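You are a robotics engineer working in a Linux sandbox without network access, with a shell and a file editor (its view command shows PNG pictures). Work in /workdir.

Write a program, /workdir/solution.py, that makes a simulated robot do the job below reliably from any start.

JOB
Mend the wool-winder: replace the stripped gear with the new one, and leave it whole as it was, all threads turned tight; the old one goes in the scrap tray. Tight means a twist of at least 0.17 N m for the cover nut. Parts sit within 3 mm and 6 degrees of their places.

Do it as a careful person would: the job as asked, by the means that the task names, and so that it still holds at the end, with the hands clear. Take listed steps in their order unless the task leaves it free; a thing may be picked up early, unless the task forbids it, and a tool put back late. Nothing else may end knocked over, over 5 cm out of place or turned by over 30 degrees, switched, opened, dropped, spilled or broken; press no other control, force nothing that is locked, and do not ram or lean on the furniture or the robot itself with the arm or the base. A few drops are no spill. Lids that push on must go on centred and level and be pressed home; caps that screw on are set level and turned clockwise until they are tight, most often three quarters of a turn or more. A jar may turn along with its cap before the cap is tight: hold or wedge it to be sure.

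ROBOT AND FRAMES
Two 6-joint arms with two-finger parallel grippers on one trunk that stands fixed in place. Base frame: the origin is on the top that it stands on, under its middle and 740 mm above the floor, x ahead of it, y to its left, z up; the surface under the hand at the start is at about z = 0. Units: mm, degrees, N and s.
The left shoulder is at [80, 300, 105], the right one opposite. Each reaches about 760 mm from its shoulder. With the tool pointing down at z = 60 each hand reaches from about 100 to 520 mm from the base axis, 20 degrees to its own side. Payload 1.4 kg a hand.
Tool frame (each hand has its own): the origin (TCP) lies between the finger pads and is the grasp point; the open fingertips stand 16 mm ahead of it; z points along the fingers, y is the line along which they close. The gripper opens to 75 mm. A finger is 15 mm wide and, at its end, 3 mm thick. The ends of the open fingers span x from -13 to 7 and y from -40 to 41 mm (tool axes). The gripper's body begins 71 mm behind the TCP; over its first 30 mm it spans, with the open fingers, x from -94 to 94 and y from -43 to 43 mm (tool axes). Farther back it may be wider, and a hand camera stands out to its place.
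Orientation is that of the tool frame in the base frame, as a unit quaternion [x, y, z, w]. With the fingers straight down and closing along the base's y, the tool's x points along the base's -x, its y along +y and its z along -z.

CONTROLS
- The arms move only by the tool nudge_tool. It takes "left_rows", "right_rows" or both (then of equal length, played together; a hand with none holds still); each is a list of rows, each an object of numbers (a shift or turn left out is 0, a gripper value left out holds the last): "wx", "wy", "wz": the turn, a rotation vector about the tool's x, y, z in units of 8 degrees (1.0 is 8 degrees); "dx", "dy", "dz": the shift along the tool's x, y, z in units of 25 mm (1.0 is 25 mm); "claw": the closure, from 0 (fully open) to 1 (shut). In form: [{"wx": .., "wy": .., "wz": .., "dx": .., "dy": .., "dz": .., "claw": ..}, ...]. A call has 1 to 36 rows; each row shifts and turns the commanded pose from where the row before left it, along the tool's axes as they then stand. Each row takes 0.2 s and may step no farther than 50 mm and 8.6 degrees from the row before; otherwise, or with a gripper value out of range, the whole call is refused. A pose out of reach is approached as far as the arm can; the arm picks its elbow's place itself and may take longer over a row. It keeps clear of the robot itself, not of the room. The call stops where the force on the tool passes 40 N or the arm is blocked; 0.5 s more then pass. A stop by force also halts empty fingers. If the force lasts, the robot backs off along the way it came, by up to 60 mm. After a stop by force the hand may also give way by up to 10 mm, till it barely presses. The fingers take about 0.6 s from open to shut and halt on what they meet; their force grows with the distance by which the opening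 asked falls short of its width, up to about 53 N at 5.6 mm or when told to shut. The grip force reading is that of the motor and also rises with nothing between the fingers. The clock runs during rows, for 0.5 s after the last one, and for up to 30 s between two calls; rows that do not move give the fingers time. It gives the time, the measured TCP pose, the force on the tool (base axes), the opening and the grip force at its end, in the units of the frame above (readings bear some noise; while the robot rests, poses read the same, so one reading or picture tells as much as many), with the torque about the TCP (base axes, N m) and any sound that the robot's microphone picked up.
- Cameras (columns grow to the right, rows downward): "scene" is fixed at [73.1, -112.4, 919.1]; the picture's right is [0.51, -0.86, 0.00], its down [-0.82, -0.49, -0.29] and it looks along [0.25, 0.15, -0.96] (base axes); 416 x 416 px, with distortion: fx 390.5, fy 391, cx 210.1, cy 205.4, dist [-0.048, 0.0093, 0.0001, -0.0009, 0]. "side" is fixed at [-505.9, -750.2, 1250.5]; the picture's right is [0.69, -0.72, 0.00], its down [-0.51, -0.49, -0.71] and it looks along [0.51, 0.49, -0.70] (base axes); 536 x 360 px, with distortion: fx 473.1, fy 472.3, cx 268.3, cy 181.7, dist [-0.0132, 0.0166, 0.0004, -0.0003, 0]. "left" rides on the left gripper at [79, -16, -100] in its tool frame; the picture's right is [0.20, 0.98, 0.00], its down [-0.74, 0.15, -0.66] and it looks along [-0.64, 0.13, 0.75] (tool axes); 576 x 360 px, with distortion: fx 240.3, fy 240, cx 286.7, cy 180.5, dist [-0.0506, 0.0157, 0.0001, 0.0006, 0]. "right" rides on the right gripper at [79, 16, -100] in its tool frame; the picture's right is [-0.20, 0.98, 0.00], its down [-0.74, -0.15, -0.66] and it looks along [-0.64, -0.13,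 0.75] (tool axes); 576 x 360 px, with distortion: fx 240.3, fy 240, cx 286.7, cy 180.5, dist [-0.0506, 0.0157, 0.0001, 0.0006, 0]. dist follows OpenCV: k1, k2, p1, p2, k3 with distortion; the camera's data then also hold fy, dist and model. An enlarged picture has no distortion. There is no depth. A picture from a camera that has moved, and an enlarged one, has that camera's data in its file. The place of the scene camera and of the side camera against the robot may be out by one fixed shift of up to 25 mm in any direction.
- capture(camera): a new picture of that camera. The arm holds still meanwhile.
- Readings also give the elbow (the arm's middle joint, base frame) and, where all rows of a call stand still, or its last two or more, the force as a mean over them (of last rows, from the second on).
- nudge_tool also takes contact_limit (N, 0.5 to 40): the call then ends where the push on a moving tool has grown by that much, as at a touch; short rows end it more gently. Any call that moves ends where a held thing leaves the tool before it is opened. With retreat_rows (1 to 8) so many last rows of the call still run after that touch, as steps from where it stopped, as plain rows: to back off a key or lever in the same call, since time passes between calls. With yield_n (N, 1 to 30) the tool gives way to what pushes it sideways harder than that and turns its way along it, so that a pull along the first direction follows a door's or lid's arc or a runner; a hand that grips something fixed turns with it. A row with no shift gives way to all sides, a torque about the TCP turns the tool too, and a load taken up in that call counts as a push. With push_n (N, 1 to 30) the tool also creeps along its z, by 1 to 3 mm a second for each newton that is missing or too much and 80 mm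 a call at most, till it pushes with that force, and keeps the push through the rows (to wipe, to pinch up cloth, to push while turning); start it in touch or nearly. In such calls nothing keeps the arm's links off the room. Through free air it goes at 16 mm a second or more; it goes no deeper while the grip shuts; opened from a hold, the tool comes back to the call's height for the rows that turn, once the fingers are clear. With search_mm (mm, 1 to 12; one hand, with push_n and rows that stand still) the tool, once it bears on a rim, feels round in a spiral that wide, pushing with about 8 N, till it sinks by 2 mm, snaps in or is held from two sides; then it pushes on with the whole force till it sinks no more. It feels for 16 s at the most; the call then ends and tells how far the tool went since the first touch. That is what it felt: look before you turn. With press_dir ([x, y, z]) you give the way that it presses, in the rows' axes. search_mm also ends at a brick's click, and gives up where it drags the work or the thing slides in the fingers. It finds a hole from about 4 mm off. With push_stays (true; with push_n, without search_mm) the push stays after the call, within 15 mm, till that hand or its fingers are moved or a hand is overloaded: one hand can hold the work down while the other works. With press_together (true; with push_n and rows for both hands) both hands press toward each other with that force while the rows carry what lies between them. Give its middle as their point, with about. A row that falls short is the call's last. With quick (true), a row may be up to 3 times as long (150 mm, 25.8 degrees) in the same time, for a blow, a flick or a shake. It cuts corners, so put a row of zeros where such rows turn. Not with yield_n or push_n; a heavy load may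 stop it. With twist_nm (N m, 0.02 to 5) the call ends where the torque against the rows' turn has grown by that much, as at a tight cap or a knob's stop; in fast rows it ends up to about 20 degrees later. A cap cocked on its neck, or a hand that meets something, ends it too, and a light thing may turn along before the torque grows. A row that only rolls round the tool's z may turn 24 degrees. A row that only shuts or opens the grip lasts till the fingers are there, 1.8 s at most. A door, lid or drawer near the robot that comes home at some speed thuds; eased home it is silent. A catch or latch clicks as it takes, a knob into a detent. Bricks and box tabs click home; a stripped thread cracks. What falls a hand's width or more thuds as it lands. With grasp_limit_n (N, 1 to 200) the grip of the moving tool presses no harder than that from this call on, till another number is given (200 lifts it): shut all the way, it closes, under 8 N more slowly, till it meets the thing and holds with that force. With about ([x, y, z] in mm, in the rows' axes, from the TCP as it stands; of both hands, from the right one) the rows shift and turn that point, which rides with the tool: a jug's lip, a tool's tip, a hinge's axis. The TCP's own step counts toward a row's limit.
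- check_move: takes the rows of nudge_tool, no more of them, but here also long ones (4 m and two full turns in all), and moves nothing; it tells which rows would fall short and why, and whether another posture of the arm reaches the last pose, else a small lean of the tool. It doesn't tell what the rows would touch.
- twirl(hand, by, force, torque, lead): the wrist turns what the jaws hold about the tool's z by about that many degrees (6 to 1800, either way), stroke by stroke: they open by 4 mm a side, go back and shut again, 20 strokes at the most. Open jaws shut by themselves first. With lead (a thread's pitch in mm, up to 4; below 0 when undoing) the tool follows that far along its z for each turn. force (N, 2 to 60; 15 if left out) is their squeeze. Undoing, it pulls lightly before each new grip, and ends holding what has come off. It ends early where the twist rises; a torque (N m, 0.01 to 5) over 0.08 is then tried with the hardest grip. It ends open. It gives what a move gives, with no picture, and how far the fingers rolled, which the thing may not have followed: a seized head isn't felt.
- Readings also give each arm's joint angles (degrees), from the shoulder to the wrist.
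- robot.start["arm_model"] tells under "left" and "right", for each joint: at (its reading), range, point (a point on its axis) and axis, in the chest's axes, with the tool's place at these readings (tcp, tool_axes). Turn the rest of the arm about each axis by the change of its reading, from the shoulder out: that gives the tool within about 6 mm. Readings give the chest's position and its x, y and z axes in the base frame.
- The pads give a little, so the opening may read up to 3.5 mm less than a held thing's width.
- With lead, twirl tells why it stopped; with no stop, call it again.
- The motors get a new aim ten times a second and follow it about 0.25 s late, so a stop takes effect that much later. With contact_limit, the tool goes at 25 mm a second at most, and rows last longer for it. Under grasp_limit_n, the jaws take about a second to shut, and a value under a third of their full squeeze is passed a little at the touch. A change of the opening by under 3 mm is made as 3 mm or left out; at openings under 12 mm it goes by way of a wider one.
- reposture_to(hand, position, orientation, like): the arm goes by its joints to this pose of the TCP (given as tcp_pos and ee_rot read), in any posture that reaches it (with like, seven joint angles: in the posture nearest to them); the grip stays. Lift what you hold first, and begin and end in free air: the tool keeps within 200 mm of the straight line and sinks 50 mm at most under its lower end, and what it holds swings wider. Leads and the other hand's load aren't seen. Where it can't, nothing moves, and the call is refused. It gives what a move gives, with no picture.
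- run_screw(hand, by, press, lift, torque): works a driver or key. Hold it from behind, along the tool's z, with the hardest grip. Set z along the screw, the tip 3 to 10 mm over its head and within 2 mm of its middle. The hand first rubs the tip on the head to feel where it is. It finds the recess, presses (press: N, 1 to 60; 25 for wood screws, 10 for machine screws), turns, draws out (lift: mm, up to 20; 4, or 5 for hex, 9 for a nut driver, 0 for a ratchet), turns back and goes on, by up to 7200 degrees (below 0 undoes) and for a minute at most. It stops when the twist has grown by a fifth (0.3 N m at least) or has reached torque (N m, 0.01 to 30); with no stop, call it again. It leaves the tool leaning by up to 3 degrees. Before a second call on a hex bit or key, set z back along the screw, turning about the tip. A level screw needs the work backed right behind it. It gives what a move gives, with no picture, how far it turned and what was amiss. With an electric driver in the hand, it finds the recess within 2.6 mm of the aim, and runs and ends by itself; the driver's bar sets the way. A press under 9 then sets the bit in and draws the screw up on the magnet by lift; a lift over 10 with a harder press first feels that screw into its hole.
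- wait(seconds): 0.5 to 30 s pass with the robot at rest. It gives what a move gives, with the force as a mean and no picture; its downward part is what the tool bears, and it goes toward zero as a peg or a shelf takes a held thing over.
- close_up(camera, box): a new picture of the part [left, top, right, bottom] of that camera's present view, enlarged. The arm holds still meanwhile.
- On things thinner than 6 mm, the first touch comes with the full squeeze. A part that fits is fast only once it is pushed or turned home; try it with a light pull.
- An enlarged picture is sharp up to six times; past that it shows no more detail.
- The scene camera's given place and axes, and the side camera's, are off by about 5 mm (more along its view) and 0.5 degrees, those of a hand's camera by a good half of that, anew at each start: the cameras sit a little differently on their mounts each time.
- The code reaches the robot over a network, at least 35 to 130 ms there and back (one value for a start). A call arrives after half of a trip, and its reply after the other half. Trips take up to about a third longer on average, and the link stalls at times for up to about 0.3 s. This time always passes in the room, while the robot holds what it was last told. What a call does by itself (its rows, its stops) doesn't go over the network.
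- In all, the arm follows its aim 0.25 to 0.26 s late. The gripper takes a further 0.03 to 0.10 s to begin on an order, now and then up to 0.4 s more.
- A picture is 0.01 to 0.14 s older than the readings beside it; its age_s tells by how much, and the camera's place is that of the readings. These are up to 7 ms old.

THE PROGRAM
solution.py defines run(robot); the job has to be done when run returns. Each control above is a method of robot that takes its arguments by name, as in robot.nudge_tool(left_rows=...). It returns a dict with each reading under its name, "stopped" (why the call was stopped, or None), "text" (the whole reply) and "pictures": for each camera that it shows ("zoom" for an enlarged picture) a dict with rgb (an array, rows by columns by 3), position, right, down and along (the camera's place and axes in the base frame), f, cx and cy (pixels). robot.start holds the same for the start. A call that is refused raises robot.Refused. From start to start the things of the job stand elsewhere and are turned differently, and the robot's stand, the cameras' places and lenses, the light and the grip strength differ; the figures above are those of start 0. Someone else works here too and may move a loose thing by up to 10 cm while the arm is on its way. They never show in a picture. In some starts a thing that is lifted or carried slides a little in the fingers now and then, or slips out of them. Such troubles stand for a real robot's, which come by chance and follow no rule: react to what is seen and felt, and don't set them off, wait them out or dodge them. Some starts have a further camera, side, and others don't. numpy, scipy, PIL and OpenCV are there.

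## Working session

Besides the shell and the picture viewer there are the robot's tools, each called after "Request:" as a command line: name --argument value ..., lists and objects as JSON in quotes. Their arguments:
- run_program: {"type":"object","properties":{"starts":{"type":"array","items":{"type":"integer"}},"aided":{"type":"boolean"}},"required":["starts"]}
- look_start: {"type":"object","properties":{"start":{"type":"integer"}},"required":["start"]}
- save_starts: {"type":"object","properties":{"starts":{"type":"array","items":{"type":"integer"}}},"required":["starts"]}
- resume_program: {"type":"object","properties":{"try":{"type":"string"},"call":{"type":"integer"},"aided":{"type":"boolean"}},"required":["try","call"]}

Start 0 reads:
time_s: 0.0
left_tcp_pos: [398.6, 298.2, 128.2]
left_ee_rot: [-0.002, 1.0, -0.001, 0.002]
left_force: [0.3, 0.3, 1.1]
left_wrist_torque: [-0.02, 0.03, -0.01]
left_grip_width: 74.9
left_grasp_force: 0.0
left_joint angles: [0.2, 24.8, 0.0, 73.5, 81.5, 89.9, 0.4]
left_elbow: [191.0, 299.0, 344.9]
right_tcp_pos: [397.6, -297.5, 130.9]
right_ee_rot: [0.001, 1.0, 0.002, -0.001]
right_force: [0.0, 0.4, 0.3]
right_wrist_torque: [0.0, 0.0, 0.0]
right_grip_width: 74.9
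right_grasp_force: 0.1
right_joint angles: [0.3, 24.9, 0.0, 72.8, 82.4, 89.8, 0.4]
right_elbow: [191.0, -299.1, 343.9]
chest position: [0.1, -0.0, 105.0]
chest axes: [[1.0, 0.0, 0.0], [0.0, 1.0, 0.0], [0.0, 0.0, 1.0]]
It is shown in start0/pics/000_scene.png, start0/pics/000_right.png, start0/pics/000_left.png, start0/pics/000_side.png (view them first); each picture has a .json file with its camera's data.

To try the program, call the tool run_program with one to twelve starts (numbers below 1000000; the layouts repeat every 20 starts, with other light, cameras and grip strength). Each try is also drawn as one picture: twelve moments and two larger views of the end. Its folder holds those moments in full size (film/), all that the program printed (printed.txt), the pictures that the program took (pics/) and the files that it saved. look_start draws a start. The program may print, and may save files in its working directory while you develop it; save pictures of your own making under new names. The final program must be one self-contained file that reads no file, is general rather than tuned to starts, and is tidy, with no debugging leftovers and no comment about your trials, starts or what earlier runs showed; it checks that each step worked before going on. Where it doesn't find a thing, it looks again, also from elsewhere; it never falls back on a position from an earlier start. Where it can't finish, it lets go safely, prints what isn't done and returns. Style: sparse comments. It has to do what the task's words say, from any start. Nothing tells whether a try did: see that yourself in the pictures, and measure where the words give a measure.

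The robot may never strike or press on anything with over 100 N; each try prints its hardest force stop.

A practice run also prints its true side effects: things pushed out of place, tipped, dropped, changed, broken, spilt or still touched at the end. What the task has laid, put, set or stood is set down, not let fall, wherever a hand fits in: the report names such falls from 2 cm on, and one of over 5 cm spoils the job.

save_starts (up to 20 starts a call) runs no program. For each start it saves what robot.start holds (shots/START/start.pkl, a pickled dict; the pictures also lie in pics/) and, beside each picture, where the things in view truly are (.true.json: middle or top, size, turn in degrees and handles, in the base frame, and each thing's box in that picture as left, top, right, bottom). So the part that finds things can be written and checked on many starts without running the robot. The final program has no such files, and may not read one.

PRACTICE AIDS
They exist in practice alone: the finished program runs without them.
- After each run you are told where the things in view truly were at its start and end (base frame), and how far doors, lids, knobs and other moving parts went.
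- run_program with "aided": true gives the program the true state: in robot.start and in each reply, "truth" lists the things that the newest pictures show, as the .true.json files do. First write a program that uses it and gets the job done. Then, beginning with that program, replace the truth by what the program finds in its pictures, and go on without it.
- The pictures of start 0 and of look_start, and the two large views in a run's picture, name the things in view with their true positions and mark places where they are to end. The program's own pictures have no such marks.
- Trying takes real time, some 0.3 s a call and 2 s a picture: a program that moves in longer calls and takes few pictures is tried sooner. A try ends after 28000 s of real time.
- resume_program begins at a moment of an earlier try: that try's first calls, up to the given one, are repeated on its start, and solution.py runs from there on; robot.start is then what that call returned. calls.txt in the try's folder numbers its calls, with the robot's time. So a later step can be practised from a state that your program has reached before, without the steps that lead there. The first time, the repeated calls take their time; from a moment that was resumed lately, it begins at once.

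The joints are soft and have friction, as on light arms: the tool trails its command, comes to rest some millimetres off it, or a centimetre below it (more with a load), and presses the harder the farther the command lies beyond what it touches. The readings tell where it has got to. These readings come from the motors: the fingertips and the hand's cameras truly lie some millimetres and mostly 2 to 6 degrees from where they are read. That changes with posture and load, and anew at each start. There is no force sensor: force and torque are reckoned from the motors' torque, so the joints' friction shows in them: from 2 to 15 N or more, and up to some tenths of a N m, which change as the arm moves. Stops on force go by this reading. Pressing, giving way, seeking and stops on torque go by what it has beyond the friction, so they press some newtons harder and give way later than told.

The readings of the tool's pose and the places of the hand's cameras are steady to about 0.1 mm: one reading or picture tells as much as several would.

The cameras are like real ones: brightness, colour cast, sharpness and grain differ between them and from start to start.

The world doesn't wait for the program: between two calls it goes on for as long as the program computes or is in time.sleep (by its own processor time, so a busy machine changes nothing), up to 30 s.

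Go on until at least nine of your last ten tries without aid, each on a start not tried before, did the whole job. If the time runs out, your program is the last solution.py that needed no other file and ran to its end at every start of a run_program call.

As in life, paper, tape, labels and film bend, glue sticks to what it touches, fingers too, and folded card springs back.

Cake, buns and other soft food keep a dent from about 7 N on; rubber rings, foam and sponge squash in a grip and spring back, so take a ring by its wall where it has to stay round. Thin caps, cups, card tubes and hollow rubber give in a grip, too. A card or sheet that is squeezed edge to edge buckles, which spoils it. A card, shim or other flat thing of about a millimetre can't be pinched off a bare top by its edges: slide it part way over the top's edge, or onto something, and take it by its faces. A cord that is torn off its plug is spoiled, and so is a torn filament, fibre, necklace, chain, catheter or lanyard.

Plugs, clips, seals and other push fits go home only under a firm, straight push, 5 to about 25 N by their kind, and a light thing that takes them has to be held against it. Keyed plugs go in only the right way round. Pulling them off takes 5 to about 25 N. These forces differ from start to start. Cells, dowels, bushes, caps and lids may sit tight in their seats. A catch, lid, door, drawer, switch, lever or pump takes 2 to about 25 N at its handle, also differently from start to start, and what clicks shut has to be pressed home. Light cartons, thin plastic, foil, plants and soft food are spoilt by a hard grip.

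```bash
cd /workdir; ls -laR . | head -50; nproc; free -g; python3 -c "import cv2, numpy, scipy; print(cv2.__version__, numpy.__version__, scipy.__version__)"; pip list 2>/dev/null
```

```text
.:
total 16
drwxr-xr-x  4 agent agent 4096 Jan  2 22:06 .
drwxr-xr-x 22 root  root  4096 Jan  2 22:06 ..
drwxr-xr-x  2 agent agent 4096 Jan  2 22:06 pics
drwxr-xr-x  3 agent agent 4096 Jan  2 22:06 start0

./pics:
total 8
drwxr-xr-x 2 agent agent 4096 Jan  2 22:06 .
drwxr-xr-x 4 agent agent 4096 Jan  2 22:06 ..

./start0:
total 12
drwxr-xr-x 3 agent agent 4096 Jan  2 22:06 .
drwxr-xr-x 4 agent agent 4096 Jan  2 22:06 ..
drwxr-xr-x 2 agent agent 4096 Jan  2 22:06 pics

./start0/pics:
total 1084
drwxr-xr-x 2 agent agent   4096 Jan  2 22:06 .
drwxr-xr-x 3 agent agent   4096 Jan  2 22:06 ..
-rw-r--r-- 1 agent agent    273 Jan  1  1970 000_left.json
-rw-r--r-- 1 agent agent 266412 Jan  1  1970 000_left.png
-rw-r--r-- 1 agent agent    275 Jan  1  1970 000_right.json
-rw-r--r-- 1 agent agent 233965 Jan  1  1970 000_right.png
-rw-r--r-- 1 agent agent    273 Jan  1  1970 000_scene.json
-rw-r--r-- 1 agent agent 280770 Jan  1  1970 000_scene.png
-rw-r--r-- 1 agent agent    276 Jan  1  1970 000_side.json
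-rw-r--r-- 1 agent agent 292620 Jan  1  1970 000_side.png
2
               total        used        free      shared  buff/cache   available
Mem:               3           0           3           0           0           3
Swap:              0           0           0
4.12.0 2.3.5 1.16.1
```

View /workdir/start0/pics/000_scene.png

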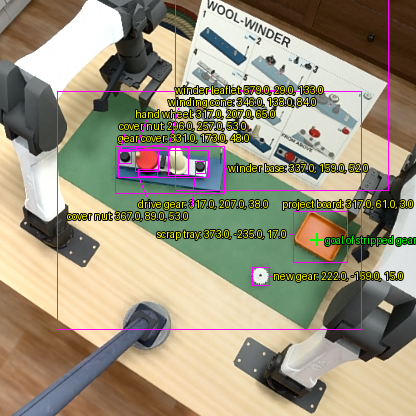

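View /workdir/start0/pics/000_right.png

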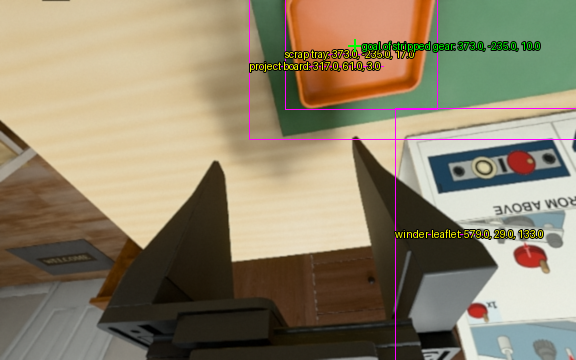

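View /workdir/start0/pics/000_left.png

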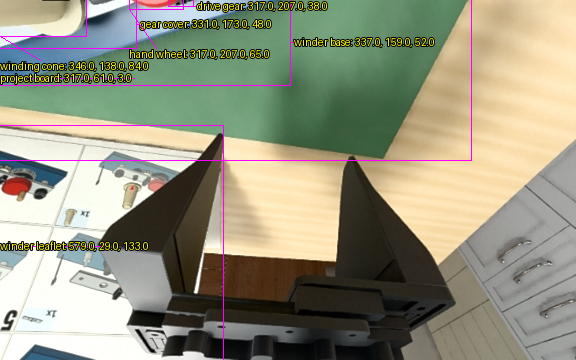

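View /workdir/start0/pics/000_side.png

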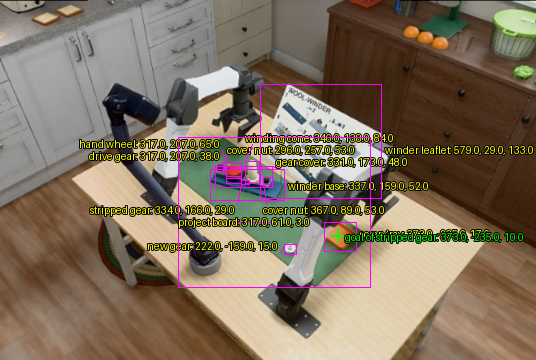

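Request:
save_starts --starts '[0,1,2,3,4,5,6,7,8,9,10,11,12,13,14,15,16,17,18,19]'

```text
shots/0: start.pkl, pics/000_scene.true.json, pics/000_right.true.json, pics/000_left.true.json, pics/000_side.true.json
shots/1: start.pkl, pics/000_scene.true.json, pics/000_right.true.json, pics/000_left.true.json, pics/000_side.true.json
shots/2: start.pkl, pics/000_scene.true.json, pics/000_right.true.json, pics/000_left.true.json, pics/000_side.true.json
shots/3: start.pkl, pics/000_scene.true.json, pics/000_right.true.json, pics/000_left.true.json, pics/000_side.true.json
shots/4: start.pkl, pics/000_scene.true.json, pics/000_right.true.json, pics/000_left.true.json, pics/000_side.true.json
shots/5: start.pkl, pics/000_scene.true.json, pics/000_right.true.json, pics/000_left.true.json, pics/000_side.true.json
shots/6: start.pkl, pics/000_scene.true.json, pics/000_right.true.json, pics/000_left.true.json, pics/000_side.true.json
shots/7: start.pkl, pics/000_scene.true.json, pics/000_right.true.json, pics/000_left.true.json, pics/000_side.true.json
shots/8: start.pkl, pics/000_scene.true.json, pics/000_right.true.json, pics/000_left.true.json, pics/000_side.true.json
shots/9: start.pkl, pics/000_scene.true.json, pics/000_right.true.json, pics/000_left.true.json, pics/000_side.true.json
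shots/10: start.pkl, pics/000_scene.true.json, pics/000_right.true.json, pics/000_left.true.json, pics/000_side.true.json
shots/11: start.pkl, pics/000_scene.true.json, pics/000_right.true.json, pics/000_left.true.json, pics/000_side.true.json
shots/12: start.pkl, pics/000_scene.true.json, pics/000_right.true.json, pics/000_left.true.json, pics/000_side.true.json
shots/13: start.pkl, pics/000_scene.true.json, pics/000_right.true.json, pics/000_left.true.json, pics/000_side.true.json
shots/14: start.pkl, pics/000_scene.true.json, pics/000_right.true.json, pics/000_left.true.json, pics/000_side.true.json
shots/15: start.pkl, pics/000_scene.true.json, pics/000_right.true.json, pics/000_left.true.json, pics/000_side.true.json
shots/16: start.pkl, pics/000_scene.true.json, pics/000_right.true.json, pics/000_left.true.json, pics/000_side.true.json
shots/17: start.pkl, pics/000_scene.true.json, pics/000_right.true.json, pics/000_left.true.json, pics/000_side.true.json
shots/18: start.pkl, pics/000_scene.true.json, pics/000_right.true.json, pics/000_left.true.json, pics/000_side.true.json
shots/19: start.pkl, pics/000_scene.true.json, pics/000_right.true.json, pics/000_left.true.json, pics/000_side.true.json
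```

```bash
cd /workdir; cat start0/pics/*.json; ls -R . | head -60
```

```text
{"position": [319.2, 283.5, 229.0], "right": [-0.2032, 0.9791, -0.0027], "down": [0.7361, 0.1546, 0.659], "along": [0.6457, 0.1319, -0.7521], "f": 240.3, "cx": 286.7, "cy": 180.5, "fy": 240.0, "dist": [-0.0506, 0.0157, 0.0001, 0.0006, 0], "model": "radial", "age_s": 0.036}{"position": [318.9, -282.3, 230.0], "right": [0.2069, 0.9783, 0.0037], "down": [0.7393, -0.1589, 0.6544], "along": [0.6408, -0.1327, -0.7561], "f": 240.3, "cx": 286.7, "cy": 180.5, "fy": 240.0, "dist": [-0.0506, 0.0157, 0.0001, 0.0006, 0], "model": "radial", "age_s": 0.039}{"position": [73.1, -112.4, 919.1], "right": [0.5149, -0.8573, 0.0], "down": [-0.8193, -0.4921, -0.2944], "along": [0.2524, 0.1516, -0.9557], "f": 390.5, "cx": 210.1, "cy": 205.4, "fy": 391.0, "dist": [-0.048, 0.0093, 0.0001, -0.0009, 0], "model": "radial", "age_s": 0.067}{"position": [-505.9, -750.2, 1250.5], "right": [0.6923, -0.7216, 0.0], "down": [-0.5064, -0.4859, -0.7123], "along": [0.514, 0.4932, -0.7018], "f": 473.1, "cx": 268.3, "cy": 181.7, "fy": 472.3, "dist": [-0.0132, 0.0166, 0.0004, -0.0003, 0], "model": "radial", "age_s": 0.043}.:
pics
shots
start0

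./pics:

./shots:
0
1
10
11
12
13
14
15
16
17
18
19
2
3
4
5
6
7
8
9

./shots/0:
pics
start.pkl

./shots/0/pics:
000_left.json
000_left.png
000_left.true.json
000_right.json
000_right.png
000_right.true.json
000_scene.json
000_scene.png
000_scene.true.json
000_side.json
000_side.png
000_side.true.json

./shots/1:
pics
start.pkl

./shots/1/pics:
000_left.json
000_left.png
000_left.true.json
000_right.json
000_right.png
000_right.true.json
000_scene.json
000_scene.png
```

```bash
cd /workdir; cat shots/0/pics/000_side.true.json; echo; python3 -c "
import pickle
s=pickle.load(open('shots/0/start.pkl','rb'))
for k,v in s.items():
    if k=='pictures':
        for c,p in v.items():
            print(c,{kk:(vv if kk!='rgb' else vv.shape) for kk,vv in p.items()})
    else: print(k,':',v)
"
python3 - <<'E'
from PIL import Image
ims=[Image.open(f'/workdir/shots/{i}/pics/000_scene.png') for i in range(20)]
print([i.size for i in ims])
W=Image.new('RGB',(416*5,416*4))
for i,im in enumerate(ims): W.paste(im,(416*(i%5),416*(i//5)))
W.save('/workdir/pics/all_scene.png')
E
```

```text
{"time_s": 0.0, "things": [{"name": "winder base", "centre": [337.0, 159.0, 52.0], "size": [260.0, 85.0, 91.0], "yaw": -67.0, "tilt": 0, "foot_top_z": [6.0, 97.0], "box": [210, 169, 284, 200]}, {"name": "gear cover", "centre": [331.0, 173.0, 48.0], "size": [214.0, 40.0, 19.0], "yaw": -67.0, "tilt": 0, "foot_top_z": [39.0, 58.0], "box": [215, 166, 272, 187]}, {"name": "drive gear", "centre": [317.0, 207.0, 38.0], "size": [53.0, 53.0, 36.0], "yaw": -67.0, "tilt": 0, "foot_top_z": [20.0, 56.0], "box": [226, 176, 241, 183]}, {"name": "new gear", "centre": [222.0, -159.0, 15.0], "size": [35.0, 35.0, 18.0], "yaw": -103.0, "tilt": 0, "foot_top_z": [6.0, 24.0], "box": [284, 244, 296, 254]}, {"name": "cover nut",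 "centre": [296.0, 257.0, 53.0], "size": [25.0, 25.0, 18.0], "yaw": -67.0, "tilt": 0, "foot_top_z": [44.0, 62.0], "box": [217, 164, 223, 171]}, {"name": "cover nut", "centre": [367.0, 89.0, 53.0], "size": [25.0, 25.0, 18.0], "yaw": -67.0, "tilt": 0, "foot_top_z": [44.0, 62.0], "box": [263, 177, 270, 184]}, {"name": "hand wheel", "centre": [317.0, 207.0, 65.0], "size": [54.0, 54.0, 38.0], "yaw": -67.0, "tilt": 0, "foot_top_z": [46.0, 84.0], "box": [226, 163, 241, 178]}, {"name": "winding cone", "centre": [346.0, 138.0, 84.0], "size": [50.0, 48.0, 76.0], "yaw": -56.0, "tilt": 0, "foot_top_z": [46.0, 122.0], "box": [245, 161, 259, 183]}, {"name": "stripped gear", "centre": [334.0, 166.0, 29.0], "size": [35.0, 35.0, 18.0], "yaw": -60.0, "tilt": 0, "foot_top_z": [20.0, 38.0], "box": [241, 180, 249, 184]}, {"name": "scrap", "top": [373.0, -235.0, 10.0], "size": [94.0, 79.0], "yaw": -91.0}, {"name": "scrap tray", "centre": [373.0, -235.0, 17.0], "size": [100.0, 85.0, 22.0], "yaw": -91.0, "tilt": 0, "foot_top_z": [6.0, 28.0], "box": [324, 222, 356, 251]}, {"name": "project board", "centre": [317.0, 61.0, 3.0], "size": [740.0, 280.0, 6.0], "yaw": -91.0, "tilt": 0, "foot_top_z": [0.0, 6.0], "box": [178, 137, 370, 287]}, {"name": "winder leaflet", "centre": [579.0, 29.0, 133.0], "size": [420.0, 193.0, 265.0], "yaw": -91.0, "tilt": 0, "foot_top_z": [0.0, 265.0], "box": [260, 84, 381, 198]}]}
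stopped : None
text : time_s: 0.0
left_tcp_pos: [398.6, 298.2, 128.2]
left_ee_rot: [-0.002, 1.0, -0.001, 0.002]
left_force: [0.3, 0.3, 1.1]
left_wrist_torque: [-0.02, 0.03, -0.01]
left_grip_width: 74.9
left_grasp_force: 0.0
left_joint angles: [0.2, 24.8, 0.0, 73.5, 81.5, 89.9, 0.4]
left_elbow: [191.0, 299.0, 344.9]
right_tcp_pos: [397.6, -297.5, 130.9]
right_ee_rot: [0.001, 1.0, 0.002, -0.001]
right_force: [0.0, 0.4, 0.3]
right_wrist_torque: [0.0, 0.0, 0.0]
right_grip_width: 74.9
right_grasp_force: 0.1
right_joint angles: [0.3, 24.9, 0.0, 72.8, 82.4, 89.8, 0.4]
right_elbow: [191.0, -299.1, 343.9]
chest position: [0.1, -0.0, 105.0]
chest axes: [[1.0, 0.0, 0.0], [0.0, 1.0, 0.0], [0.0, 0.0, 1.0]]
time_s : 0.0
left_tcp_pos : [398.6, 298.2, 128.2]
left_ee_rot : [-0.002, 1.0, -0.001, 0.002]
left_force : [0.3, 0.3, 1.1]
left_wrist_torque : [-0.02, 0.03, -0.01]
left_grip_width : 74.9
left_grasp_force : 0.0
left_joint angles : [0.2, 24.8, 0.0, 73.5, 81.5, 89.9, 0.4]
left_elbow : [191.0, 299.0, 344.9]
right_tcp_pos : [397.6, -297.5, 130.9]
right_ee_rot : [0.001, 1.0, 0.002, -0.001]
right_force : [0.0, 0.4, 0.3]
right_wrist_torque : [0.0, 0.0, 0.0]
right_grip_width : 74.9
right_grasp_force : 0.1
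right_joint angles : [0.3, 24.9, 0.0, 72.8, 82.4, 89.8, 0.4]
right_elbow : [191.0, -299.1, 343.9]
chest position : [0.1, -0.0, 105.0]
chest axes : [[1.0, 0.0, 0.0], [0.0, 1.0, 0.0], [0.0, 0.0, 1.0]]
scene {'position': array([  73.1, -112.4,  919.1]), 'right': array([ 0.5149, -0.8573,  0.    ]), 'down': array([-0.8193, -0.4921, -0.2944]), 'along': array([ 0.2524,  0.1516, -0.9557]), 'f': 390.5, 'cx': 210.1, 'cy': 205.4, 'fy': 391.0, 'dist': array([-0.048 ,  0.0093,  0.0001, -0.0009,  0.    ]), 'model': 'radial', 'age_s': 0.067, 'rgb': (416, 416, 3)}
right {'position': array([ 318.9, -282.3,  230. ]), 'right': array([0.2069, 0.9783, 0.0037]), 'down': array([ 0.7393, -0.1589,  0.6544]), 'along': array([ 0.6408, -0.1327, -0.7561]), 'f': 240.3, 'cx': 286.7, 'cy': 180.5, 'fy': 240.0, 'dist': array([-0.0506,  0.0157,  0.0001,  0.0006,  0.    ]), 'model': 'radial', 'age_s': 0.039, 'rgb': (360, 576, 3)}
left {'position': array([319.2, 283.5, 229. ]), 'right': array([-0.2032,  0.9791, -0.0027]), 'down': array([0.7361, 0.1546, 0.659 ]), 'along': array([ 0.6457,  0.1319, -0.7521]), 'f': 240.3, 'cx': 286.7, 'cy': 180.5, 'fy': 240.0, 'dist': array([-0.0506,  0.0157,  0.0001,  0.0006,  0.    ]), 'model': 'radial', 'age_s': 0.036, 'rgb': (360, 576, 3)}
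side {'position': array([-505.9, -750.2, 1250.5]), 'right': array([ 0.6923, -0.7216,  0.    ]), 'down': array([-0.5064, -0.4859, -0.7123]), 'along': array([ 0.514 ,  0.4932, -0.7018]), 'f': 473.1, 'cx': 268.3, 'cy': 181.7, 'fy': 472.3, 'dist': array([-0.0132,  0.0166,  0.0004, -0.0003,  0.    ]), 'model': 'radial', 'age_s': 0.043, 'rgb': (360, 536, 3)}
arm_model : {'left': {'at': [0.22, 24.8, 0.01, 73.49, 81.52, 89.86, 0.38], 'range': [[-148.0, 173.0], [-88.0, 118.0], [0.0, 0.0], [2.0, 175.0], [-88.0, 88.0], [2.0, 178.0], [-118.0, 118.0]], 'point': [[60.0, 300.0, -40.9], [80.0, 299.9, 0.0], [80.0, 299.9, 0.0], [190.7, 299.5, 239.7], [441.8, 298.5, 263.7], [481.6, 298.4, 189.9], [442.2, 298.5, 154.4]], 'axis': [[0.0, 0.0, -1.0], [0.0038, 1.0, 0.0], [0.0, 0.0, 0.0], [0.0038, 1.0, 0.0], [0.0038, 1.0, 0.0], [1.0, -0.0038, 0.0034], [-0.0034, 0.0025, 1.0]], 'slides': [False, False, False, False, False, False, False], 'tcp': [398.6, 298.0, 23.3], 'tool_axes': [[-1.0, -0.0029, -0.0034], [-0.0029, 1.0, -0.0025], [0.0034, -0.0025, -1.0]]}, 'right': {'at': [0.27, 24.92, 0.0, 72.77, 82.43, 89.8, 0.37], 'range': [[-148.0, 173.0], [-88.0, 118.0], [0.0, 0.0], [2.0, 175.0], [-88.0, 88.0], [2.0, 178.0], [-118.0, 118.0]], 'point': [[60.0, -300.0, -40.9], [80.0, -299.9, 0.0], [80.0, -299.9, 0.0], [191.2, -299.4, 239.5], [442.1, -298.2, 266.1], [481.4, -298.0, 192.0], [441.8, -298.1, 156.8]], 'axis': [[0.0, 0.0, 1.0], [-0.0047, 1.0, 0.0], [0.0, 0.0, 0.0], [-0.0047, 1.0, 0.0], [-0.0047, 1.0, 0.0], [-1.0, -0.0047, 0.0022], [-0.0023, 0.0036, -1.0]], 'slides': [False, False, False, False, False, False, False], 'tcp': [397.5, -297.6, 25.9], 'tool_axes': [[-1.0, 0.0017, 0.0023], [0.0018, 1.0, 0.0035], [-0.0023, 0.0036, -1.0]]}}
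[(416, 416), (416, 416), (416, 416), (416, 416), (416, 416), (416, 416), (416, 416), (416, 416), (416, 416), (416, 416), (416, 416), (416, 416), (416, 416), (416, 416), (416, 416), (416, 416), (416, 416), (416, 416), (416, 416), (416, 416)]
```

View /workdir/pics/all_scene.png

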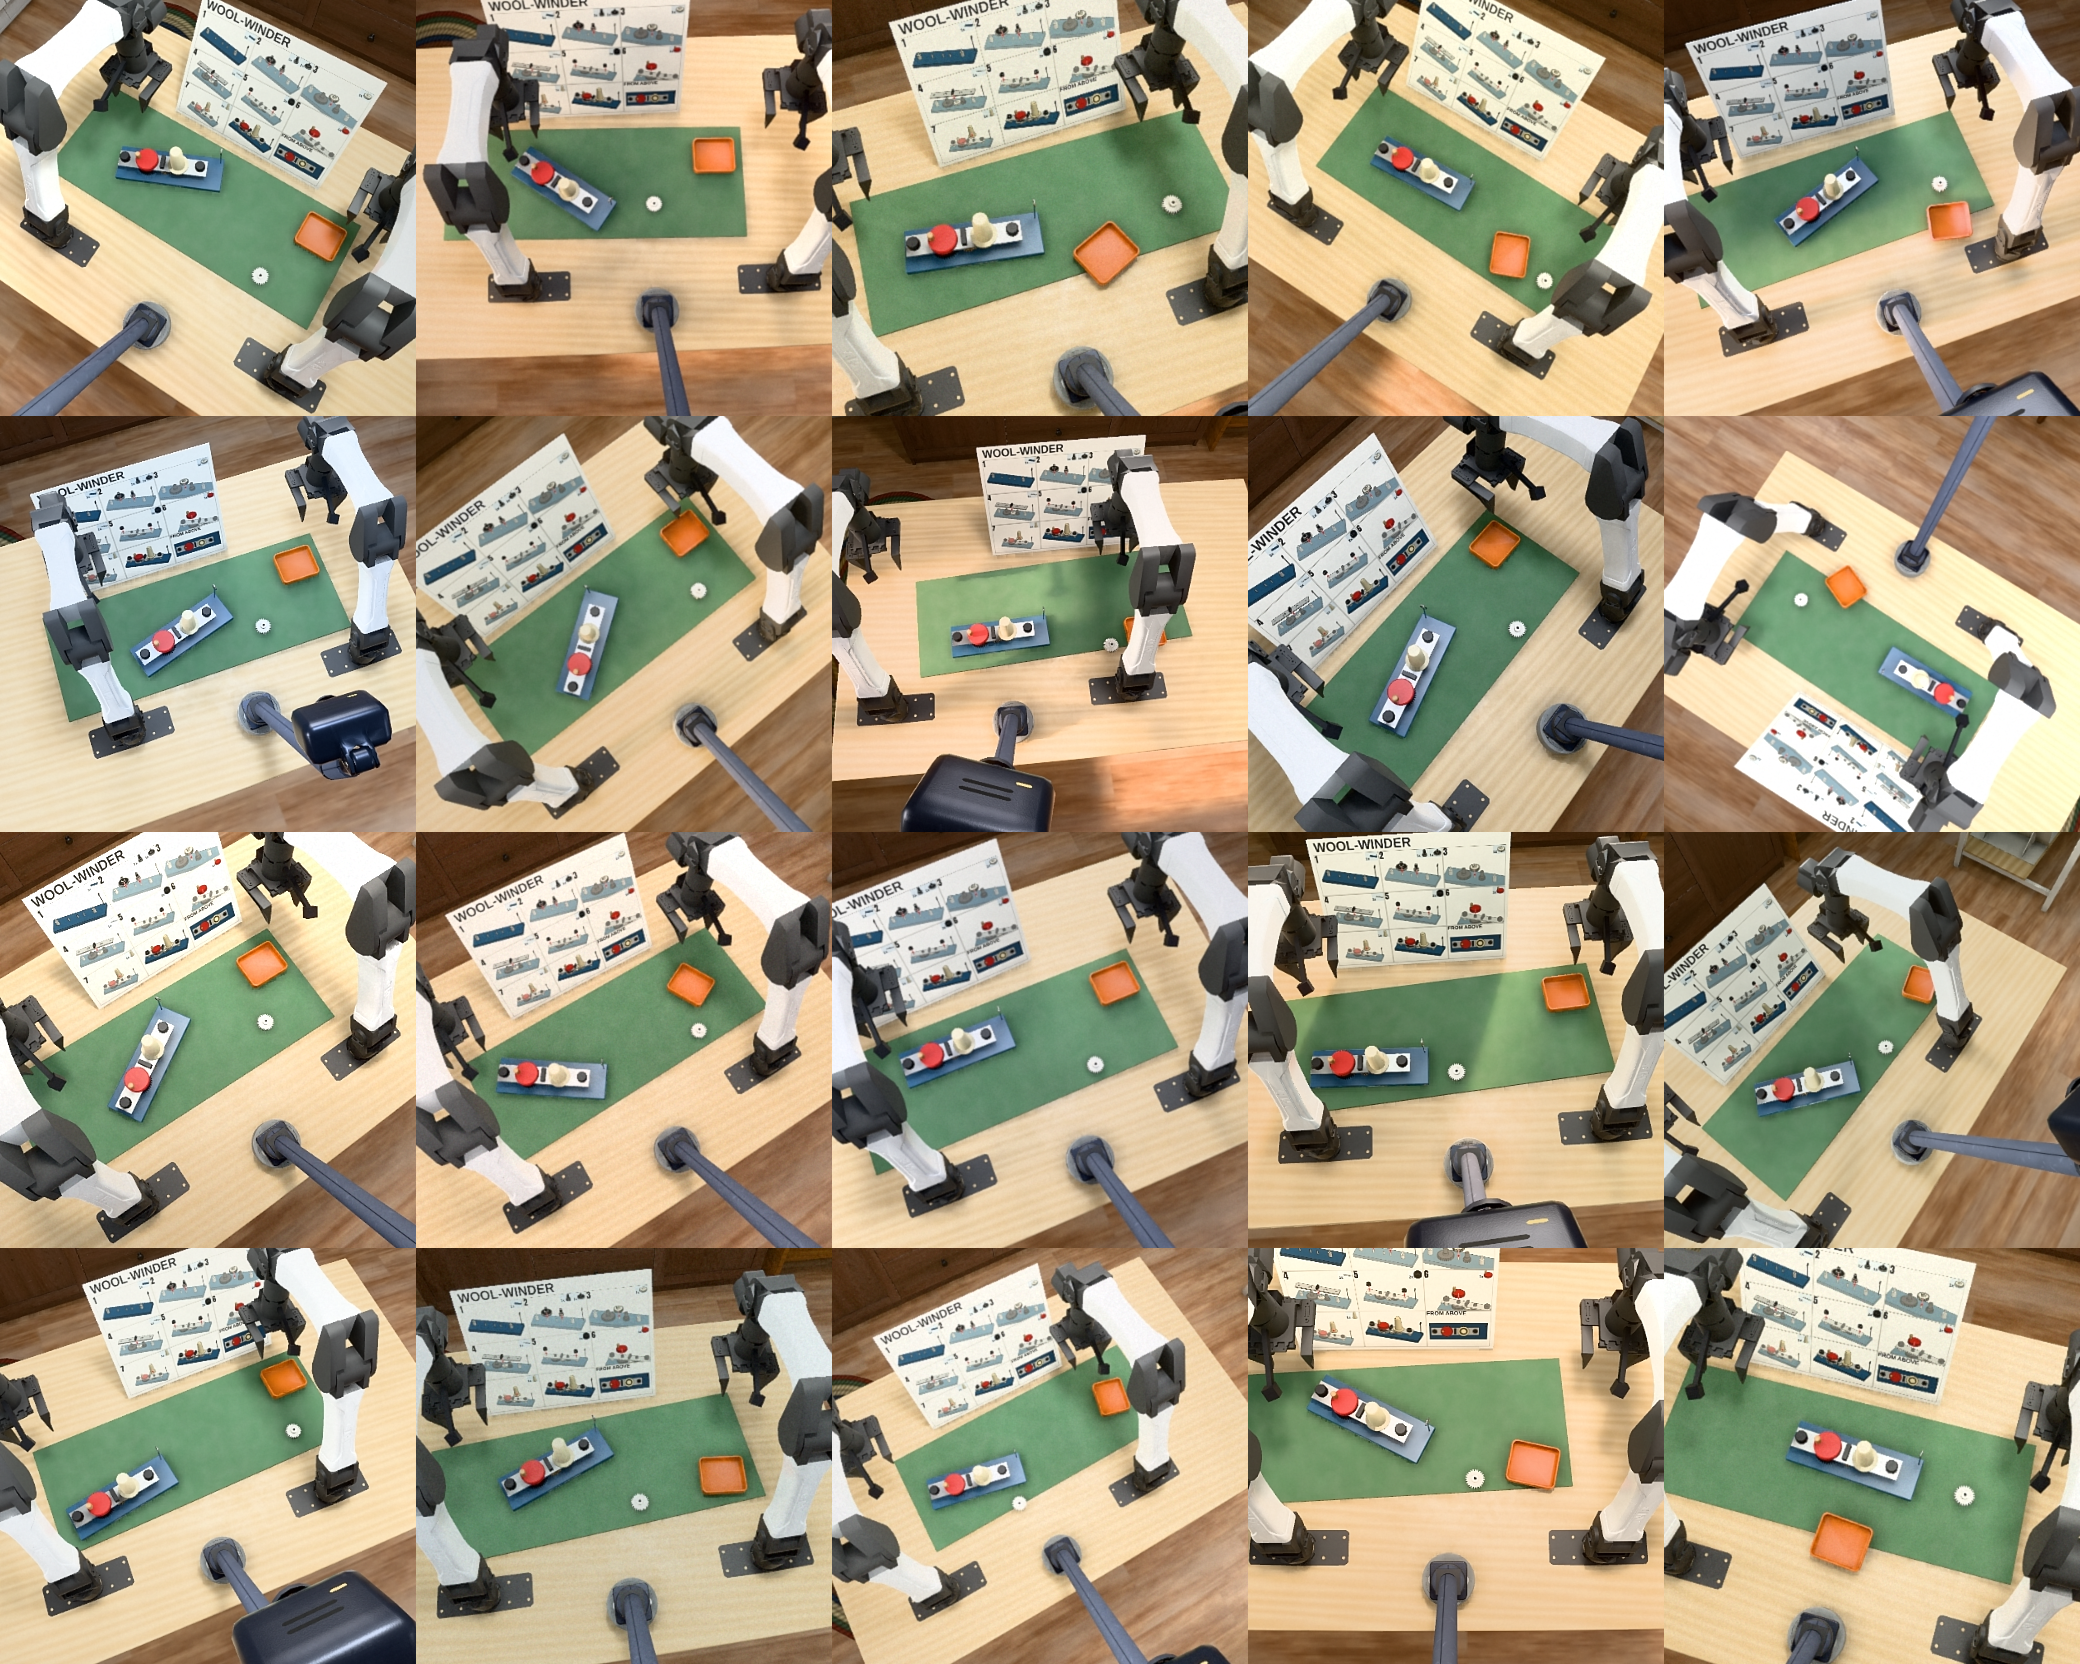

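```bash
cd /workdir; python3 - <<'E'
import json,glob,pickle
for i in range(20):
    th={}
    for f in glob.glob(f'shots/{i}/pics/*.true.json'):
        for t in json.load(open(f))['things']:
            key=t['name']
            if key=='cover nut': key+=str(t['centre'][1])
            th[key]=t
    s=pickle.load(open(f'shots/{i}/start.pkl','rb'))
    print(i, list(s['pictures']), s['left_tcp_pos'], s['right_tcp_pos'], s['pictures']['scene']['position'], s['pictures']['scene']['f'])
    print('   ', '; '.join(f"{k}:{t.get('centre',t.get('top'))} {t['yaw']}" for k,t in th.items() if k in ('winder base','new gear','scrap tray','project board','winder leaflet','winding cone','hand wheel','stripped gear')))
    print('   ', '; '.join(f"{t['size']}" for k,t in th.items() if k in ('winder base','new gear','gear cover','winding cone','hand wheel','stripped gear')))
E
cat > solution.py <<'E'
import numpy as np
from PIL import Image
def run(robot):
    def cu(cam, box, name):
        r = robot.close_up(camera=cam, box=box)
        print(r.keys(), r['text'])
        p = r['pictures']['zoom']
        print({k:(v if k!='rgb' else v.shape) for k,v in p.items()})
        Image.fromarray(p['rgb']).save(name+'.png')
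    cu('scene',[170,0,390,190],'leaf')
    cu('scene',[180,20,290,110],'leaf1')
    cu('scene',[270,40,390,130],'leaf2')
    cu('scene',[170,70,290,160],'leaf3')
    cu('scene',[250,100,370,190],'leaf4')
    cu('scene',[110,120,230,210],'winder')
    cu('side',[200,150,300,215],'winder_side')
    cu('scene',[240,255,280,295],'gear')
E
```

```text
0 ['scene', 'right', 'left', 'side'] [398.6, 298.2, 128.2] [397.6, -297.5, 130.9] [  73.1 -112.4  919.1] 390.5
    winder base:[337.0, 159.0, 52.0] -67.0; new gear:[222.0, -159.0, 15.0] -103.0; hand wheel:[317.0, 207.0, 65.0] -67.0; winding cone:[346.0, 138.0, 84.0] -56.0; stripped gear:[334.0, 166.0, 29.0] -60.0; scrap tray:[373.0, -235.0, 17.0] -91.0; project board:[317.0, 61.0, 3.0] -91.0; winder leaflet:[579.0, 29.0, 133.0] -91.0
    [260.0, 85.0, 91.0]; [214.0, 40.0, 19.0]; [35.0, 35.0, 18.0]; [54.0, 54.0, 38.0]; [50.0, 48.0, 76.0]; [35.0, 35.0, 18.0]
1 ['scene', 'right', 'left', 'side'] [399.5, 297.9, 115.4] [398.9, -297.6, 130.8] [ 84.6  69.1 967.2] 394.9
    winder base:[296.0, 213.0, 52.0] -125.0; new gear:[249.0, -6.0, 15.0] 44.0; hand wheel:[326.0, 256.0, 65.0] -125.0; winding cone:[282.0, 194.0, 84.0] -114.0; stripped gear:[300.0, 219.0, 29.0] -118.0; scrap tray:[363.0, -159.0, 17.0] -91.0; project board:[520.0, 130.0, -207.0] -90.0; winder leaflet:[580.0, 126.0, 133.0] -90.0
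    [260.0, 85.0, 91.0]; [214.0, 40.0, 19.0]; [35.0, 35.0, 18.0]; [54.0, 54.0, 38.0]; [50.0, 48.0, 76.0]; [35.0, 35.0, 18.0]
2 ['scene', 'right', 'left', 'side'] [396.2, 297.7, 132.3] [396.7, -297.6, 131.9] [-66.5  87.7 931.5] 504.6
    winder base:[298.0, 108.0, 52.0] -100.0; new gear:[248.0, -284.0, 15.0] 46.0; hand wheel:[307.0, 159.0, 65.0] -100.0; winding cone:[294.0, 85.0, 84.0] -89.0; stripped gear:[299.0, 115.0, 29.0] -93.0; winder leaflet:[583.0, -78.0, 133.0] -89.0; scrap tray:[196.0, -122.0, 17.0] 112.0; project board:[317.0, -46.0, 3.0] -91.0
    [260.0, 85.0, 91.0]; [214.0, 40.0, 19.0]; [35.0, 35.0, 18.0]; [54.0, 54.0, 38.0]; [50.0, 48.0, 76.0]; [35.0, 35.0, 18.0]
3 ['scene', 'right', 'left', 'side'] [397.4, 297.4, 131.7] [398.1, -297.9, 130.8] [  98.4 -117.6  955.3] 383.9
    winder base:[302.0, 102.0, 52.0] -87.0; new gear:[227.0, -291.0, 15.0] -127.0; hand wheel:[300.0, 153.0, 65.0] -87.0; winding cone:[303.0, 79.0, 84.0] -76.0; stripped gear:[302.0, 109.0, 29.0] -80.0; scrap tray:[237.0, -188.0, 17.0] 21.0; winder leaflet:[586.0, 65.0, 133.0] -90.0; project board:[303.0, -25.0, 3.0] -92.0
    [260.0, 85.0, 91.0]; [214.0, 40.0, 19.0]; [35.0, 35.0, 18.0]; [54.0, 54.0, 38.0]; [50.0, 48.0, 76.0]; [35.0, 35.0, 18.0]
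4 ['scene', 'right', 'left', 'side'] [397.8, 297.6, 133.3] [397.2, -297.8, 131.8] [ -3.3  63.2 956.4] 401.9
    winder base:[304.0, 77.0, 52.0] -68.0; new gear:[259.0, -200.0, 15.0] 26.0; hand wheel:[285.0, 125.0, 65.0] -68.0; winding cone:[313.0, 55.0, 84.0] -57.0; stripped gear:[302.0, 83.0, 29.0] -61.0; scrap tray:[161.0, -187.0, 17.0] 79.0; project board:[297.0, 61.0, 3.0] -88.0; winder leaflet:[579.0, 48.0, 133.0] -91.0
    [260.0, 85.0, 91.0]; [214.0, 40.0, 19.0]; [35.0, 35.0, 18.0]; [54.0, 54.0, 38.0]; [50.0, 48.0, 76.0]; [35.0, 35.0, 18.0]
5 ['scene', 'right', 'left', 'side'] [398.2, 297.6, 130.0] [399.8, -298.0, 130.1] [-146.7  149.8 1281. ] 526.5
    winder base:[249.0, 110.0, 52.0] -73.0; new gear:[202.0, -89.0, 15.0] 99.0; hand wheel:[234.0, 160.0, 65.0] -73.0; winding cone:[256.0, 88.0, 84.0] -62.0; stripped gear:[247.0, 117.0, 29.0] -66.0; scrap tray:[330.0, -229.0, 17.0] -90.0; winder leaflet:[534.0, 131.0, 133.0] -90.0; project board:[270.0, 66.0, 3.0] -90.0
    [260.0, 85.0, 91.0]; [214.0, 40.0, 19.0]; [35.0, 35.0, 18.0]; [54.0, 54.0, 38.0]; [50.0, 48.0, 76.0]; [35.0, 35.0, 18.0]
6 ['scene', 'right', 'left', 'side'] [398.5, 297.5, 131.5] [398.6, -298.1, 131.1] [186.6  49.7 973.1] 388.5
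    winder base:[309.0, 81.0, 52.0] -54.0; new gear:[242.0, -216.0, 15.0] 160.0; hand wheel:[279.0, 123.0, 65.0] -54.0; winding cone:[323.0, 63.0, 84.0] -43.0; stripped gear:[305.0, 87.0, 29.0] -47.0; scrap tray:[377.0, -281.0, 17.0] -90.0; winder leaflet:[579.0, 66.0, 133.0] -90.0; project board:[319.0, 14.0, 3.0] -90.0
    [260.0, 85.0, 91.0]; [214.0, 40.0, 19.0]; [35.0, 35.0, 18.0]; [54.0, 54.0, 38.0]; [50.0, 48.0, 76.0]; [35.0, 35.0, 18.0]
7 ['scene', 'right', 'left', 'side'] [398.4, 297.4, 131.3] [397.5, -298.0, 130.9] [-72.9 -69.4 974.5] 371.1
    winder base:[228.0, 22.0, 52.0] -87.0; new gear:[176.0, -272.0, 15.0] -119.0; hand wheel:[226.0, 74.0, 65.0] -87.0; winding cone:[229.0, -1.0, 84.0] -76.0; stripped gear:[228.0, 29.0, 29.0] -80.0; winder leaflet:[579.0, -178.0, 133.0] -89.0; scrap tray:[204.0, -367.0, 17.0] 92.0; project board:[300.0, -122.0, 3.0] -86.0
    [260.0, 85.0, 91.0]; [214.0, 40.0, 19.0]; [35.0, 35.0, 18.0]; [54.0, 54.0, 38.0]; [50.0, 48.0, 76.0]; [35.0, 35.0, 18.0]
8 ['scene', 'right', 'left', 'side'] [397.0, 298.1, 132.9] [398.3, -298.1, 130.8] [121.9 187.2 923.4] 422.3
    winder base:[314.0, 106.0, 52.0] -75.0; new gear:[203.0, -116.0, 15.0] 76.0; hand wheel:[300.0, 156.0, 65.0] -75.0; winding cone:[320.0, 83.0, 84.0] -63.0; stripped gear:[312.0, 112.0, 29.0] -67.0; scrap tray:[371.0, -249.0, 17.0] -89.0; project board:[308.0, 46.0, 3.0] -89.0; winder leaflet:[581.0, 39.0, 133.0] -91.0
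    [260.0, 85.0, 91.0]; [214.0, 40.0, 19.0]; [35.0, 35.0, 18.0]; [54.0, 54.0, 38.0]; [50.0, 48.0, 76.0]; [35.0, 35.0, 18.0]
9 ['scene', 'right', 'left', 'side'] [397.6, 297.2, 135.9] [398.0, -297.5, 131.0] [ 283.3   50.4 1011.5] 349.1
    winder base:[281.0, 212.0, 52.0] -89.0; new gear:[264.0, -209.0, 15.0] -101.0; hand wheel:[280.0, 264.0, 65.0] -89.0; winding cone:[281.0, 189.0, 84.0] -78.0; winder leaflet:[580.0, 130.0, 133.0] -90.0; project board:[313.0, 38.0, 3.0] -92.0; scrap tray:[166.0, -118.0, 17.0] -113.0
    [260.0, 85.0, 91.0]; [214.0, 40.0, 19.0]; [35.0, 35.0, 18.0]; [54.0, 54.0, 38.0]; [50.0, 48.0, 76.0]
10 ['scene', 'right', 'left', 'side'] [397.1, 297.6, 132.5] [399.4, -298.1, 130.7] [ 76.9 125.5 913.3] 398.5
    winder base:[305.0, 126.0, 52.0] -58.0; new gear:[233.0, -146.0, 15.0] -19.0; hand wheel:[277.0, 170.0, 65.0] -58.0; winding cone:[317.0, 106.0, 84.0] -47.0; stripped gear:[301.0, 132.0, 29.0] -51.0; scrap tray:[354.0, -224.0, 17.0] -92.0; project board:[303.0, 72.0, 3.0] -92.0; winder leaflet:[580.0, -51.0, 133.0] -90.0
    [260.0, 85.0, 91.0]; [214.0, 40.0, 19.0]; [35.0, 35.0, 18.0]; [54.0, 54.0, 38.0]; [50.0, 48.0, 76.0]; [35.0, 35.0, 18.0]
11 ['scene', 'right', 'left', 'side'] [398.6, 297.8, 122.0] [397.6, -297.9, 131.8] [ 26.8 114.1 927.7] 383.4
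    winder base:[290.0, 166.0, 52.0] -124.0; new gear:[211.0, -205.0, 15.0] -8.0; hand wheel:[319.0, 209.0, 65.0] -124.0; winding cone:[277.0, 147.0, 84.0] -113.0; stripped gear:[294.0, 172.0, 29.0] -117.0; scrap tray:[324.0, -255.0, 17.0] -153.0; project board:[305.0, -29.0, 3.0] -89.0; winder leaflet:[574.0, -26.0, 133.0] -90.0
    [260.0, 85.0, 91.0]; [214.0, 40.0, 19.0]; [35.0, 35.0, 18.0]; [54.0, 54.0, 38.0]; [50.0, 48.0, 76.0]; [35.0, 35.0, 18.0]
12 ['scene', 'right', 'left', 'side'] [398.3, 297.6, 131.6] [399.1, -297.4, 130.8] [ 40.   84.1 937.7] 406.5
    winder base:[334.0, 187.0, 52.0] -90.0; new gear:[186.0, -96.0, 15.0] -55.0; hand wheel:[334.0, 239.0, 65.0] -90.0; winding cone:[334.0, 164.0, 84.0] -78.0; stripped gear:[334.0, 194.0, 29.0] -82.0; scrap tray:[352.0, -218.0, 17.0] -89.0; winder leaflet:[572.0, 159.0, 133.0] -86.0; project board:[285.0, 75.0, 3.0] -89.0
    [260.0, 85.0, 91.0]; [214.0, 40.0, 19.0]; [35.0, 35.0, 18.0]; [54.0, 54.0, 38.0]; [50.0, 48.0, 76.0]; [35.0, 35.0, 18.0]
13 ['scene', 'right', 'left', 'side'] [397.2, 297.5, 131.4] [398.1, -298.0, 130.6] [-75.8  17.9 933.3] 430.5
    winder base:[221.0, 203.0, 52.0] -92.0; new gear:[198.0, 12.0, 15.0] 102.0; hand wheel:[222.0, 255.0, 65.0] -92.0; winding cone:[220.0, 180.0, 84.0] -81.0; scrap tray:[373.0, -257.0, 17.0] -86.0; winder leaflet:[580.0, 80.0, 133.0] -90.0; project board:[291.0, 33.0, 3.0] -86.0
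    [260.0, 85.0, 91.0]; [214.0, 40.0, 19.0]; [35.0, 35.0, 18.0]; [54.0, 54.0, 38.0]; [50.0, 48.0, 76.0]
14 ['scene', 'right', 'left', 'side'] [398.2, 297.5, 134.5] [397.3, -297.7, 131.6] [ -5.8 166.4 953.8] 376.0
    winder base:[290.0, 43.0, 52.0] -130.0; new gear:[193.0, -165.0, 15.0] -178.0; hand wheel:[323.0, 83.0, 65.0] -130.0; winding cone:[275.0, 25.0, 84.0] -118.0; stripped gear:[294.0, 48.0, 29.0] -122.0; scrap tray:[223.0, -379.0, 17.0] -73.0; project board:[298.0, -92.0, 3.0] -90.0; winder leaflet:[566.0, -44.0, 133.0] -90.0
    [260.0, 85.0, 91.0]; [214.0, 40.0, 19.0]; [35.0, 35.0, 18.0]; [54.0, 54.0, 38.0]; [50.0, 48.0, 76.0]; [35.0, 35.0, 18.0]
15 ['scene', 'right', 'left', 'side'] [399.5, 297.4, 120.8] [399.7, -297.8, 130.4] [-66.9  59.2 944.4] 397.5
    winder base:[224.0, 164.0, 52.0] -79.0; new gear:[228.0, -285.0, 15.0] -98.0; hand wheel:[214.0, 215.0, 65.0] -79.0; winding cone:[228.0, 141.0, 84.0] -68.0; stripped gear:[223.0, 171.0, 29.0] -72.0; scrap tray:[371.0, -324.0, 17.0] -87.0; winder leaflet:[576.0, -132.0, 133.0] -87.0; project board:[296.0, -32.0, 3.0] -87.0
    [260.0, 85.0, 91.0]; [214.0, 40.0, 19.0]; [35.0, 35.0, 18.0]; [54.0, 54.0, 38.0]; [50.0, 48.0, 76.0]; [35.0, 35.0, 18.0]
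16 ['scene', 'right', 'left', 'side'] [396.9, 297.9, 131.7] [397.4, -297.5, 131.2] [-62.7  11.8 912.3] 412.0
    winder base:[320.0, 130.0, 52.0] -67.0; new gear:[211.0, -48.0, 15.0] -113.0; hand wheel:[299.0, 178.0, 65.0] -67.0; winding cone:[329.0, 109.0, 84.0] -55.0; stripped gear:[317.0, 136.0, 29.0] -59.0; scrap tray:[247.0, -243.0, 17.0] 85.0; winder leaflet:[580.0, 80.0, 133.0] -90.0; project board:[298.0, 46.0, 3.0] -85.0
    [260.0, 85.0, 91.0]; [214.0, 40.0, 19.0]; [35.0, 35.0, 18.0]; [54.0, 54.0, 38.0]; [50.0, 48.0, 76.0]; [35.0, 35.0, 18.0]
17 ['scene', 'right', 'left', 'side'] [396.7, 297.9, 132.5] [398.5, -298.1, 130.6] [ 52.5  41.5 969.4] 354.9
    winder base:[278.0, 106.0, 52.0] -102.0; new gear:[168.0, 32.0, 15.0] 48.0; hand wheel:[288.0, 157.0, 65.0] -102.0; winding cone:[273.0, 84.0, 84.0] -90.0; stripped gear:[279.0, 113.0, 29.0] -94.0; scrap tray:[310.0, -340.0, 17.0] -13.0; project board:[520.0, -70.0, -207.0] -90.0; winder leaflet:[566.0, -61.0, 133.0] -90.0
    [260.0, 85.0, 91.0]; [214.0, 40.0, 19.0]; [35.0, 35.0, 18.0]; [54.0, 54.0, 38.0]; [50.0, 48.0, 76.0]; [35.0, 35.0, 18.0]
18 ['scene', 'right', 'left', 'side'] [397.8, 297.8, 132.3] [397.4, -297.6, 130.7] [ 47.4  -6.3 979.6] 475.0
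    winder base:[323.0, 163.0, 52.0] -117.0; new gear:[196.0, -53.0, 15.0] 147.0; hand wheel:[347.0, 210.0, 65.0] -117.0; winding cone:[313.0, 143.0, 84.0] -105.0; stripped gear:[326.0, 169.0, 29.0] -109.0; project board:[302.0, 124.0, 3.0] -87.0; scrap tray:[225.0, -170.0, 17.0] -102.0; winder leaflet:[578.0, 115.0, 133.0] -90.0
    [260.0, 85.0, 91.0]; [214.0, 40.0, 19.0]; [35.0, 35.0, 18.0]; [54.0, 54.0, 38.0]; [50.0, 48.0, 76.0]; [35.0, 35.0, 18.0]
19 ['scene', 'right', 'left', 'side'] [398.6, 297.9, 125.7] [398.2, -298.0, 130.9] [ 72.6 -99.3 993. ] 508.1
    winder base:[332.0, 29.0, 52.0] -93.0; new gear:[320.0, -195.0, 15.0] -105.0; hand wheel:[335.0, 80.0, 65.0] -93.0; winding cone:[330.0, 6.0, 84.0] -82.0; stripped gear:[332.0, 36.0, 29.0] -86.0; winder leaflet:[583.0, 106.0, 133.0] -89.0; project board:[520.0, 30.0, -207.0] -90.0; scrap tray:[172.0, 7.0, 17.0] 86.0
    [260.0, 85.0, 91.0]; [214.0, 40.0, 19.0]; [35.0, 35.0, 18.0]; [54.0, 54.0, 38.0]; [50.0, 48.0, 76.0]; [35.0, 35.0, 18.0]
```

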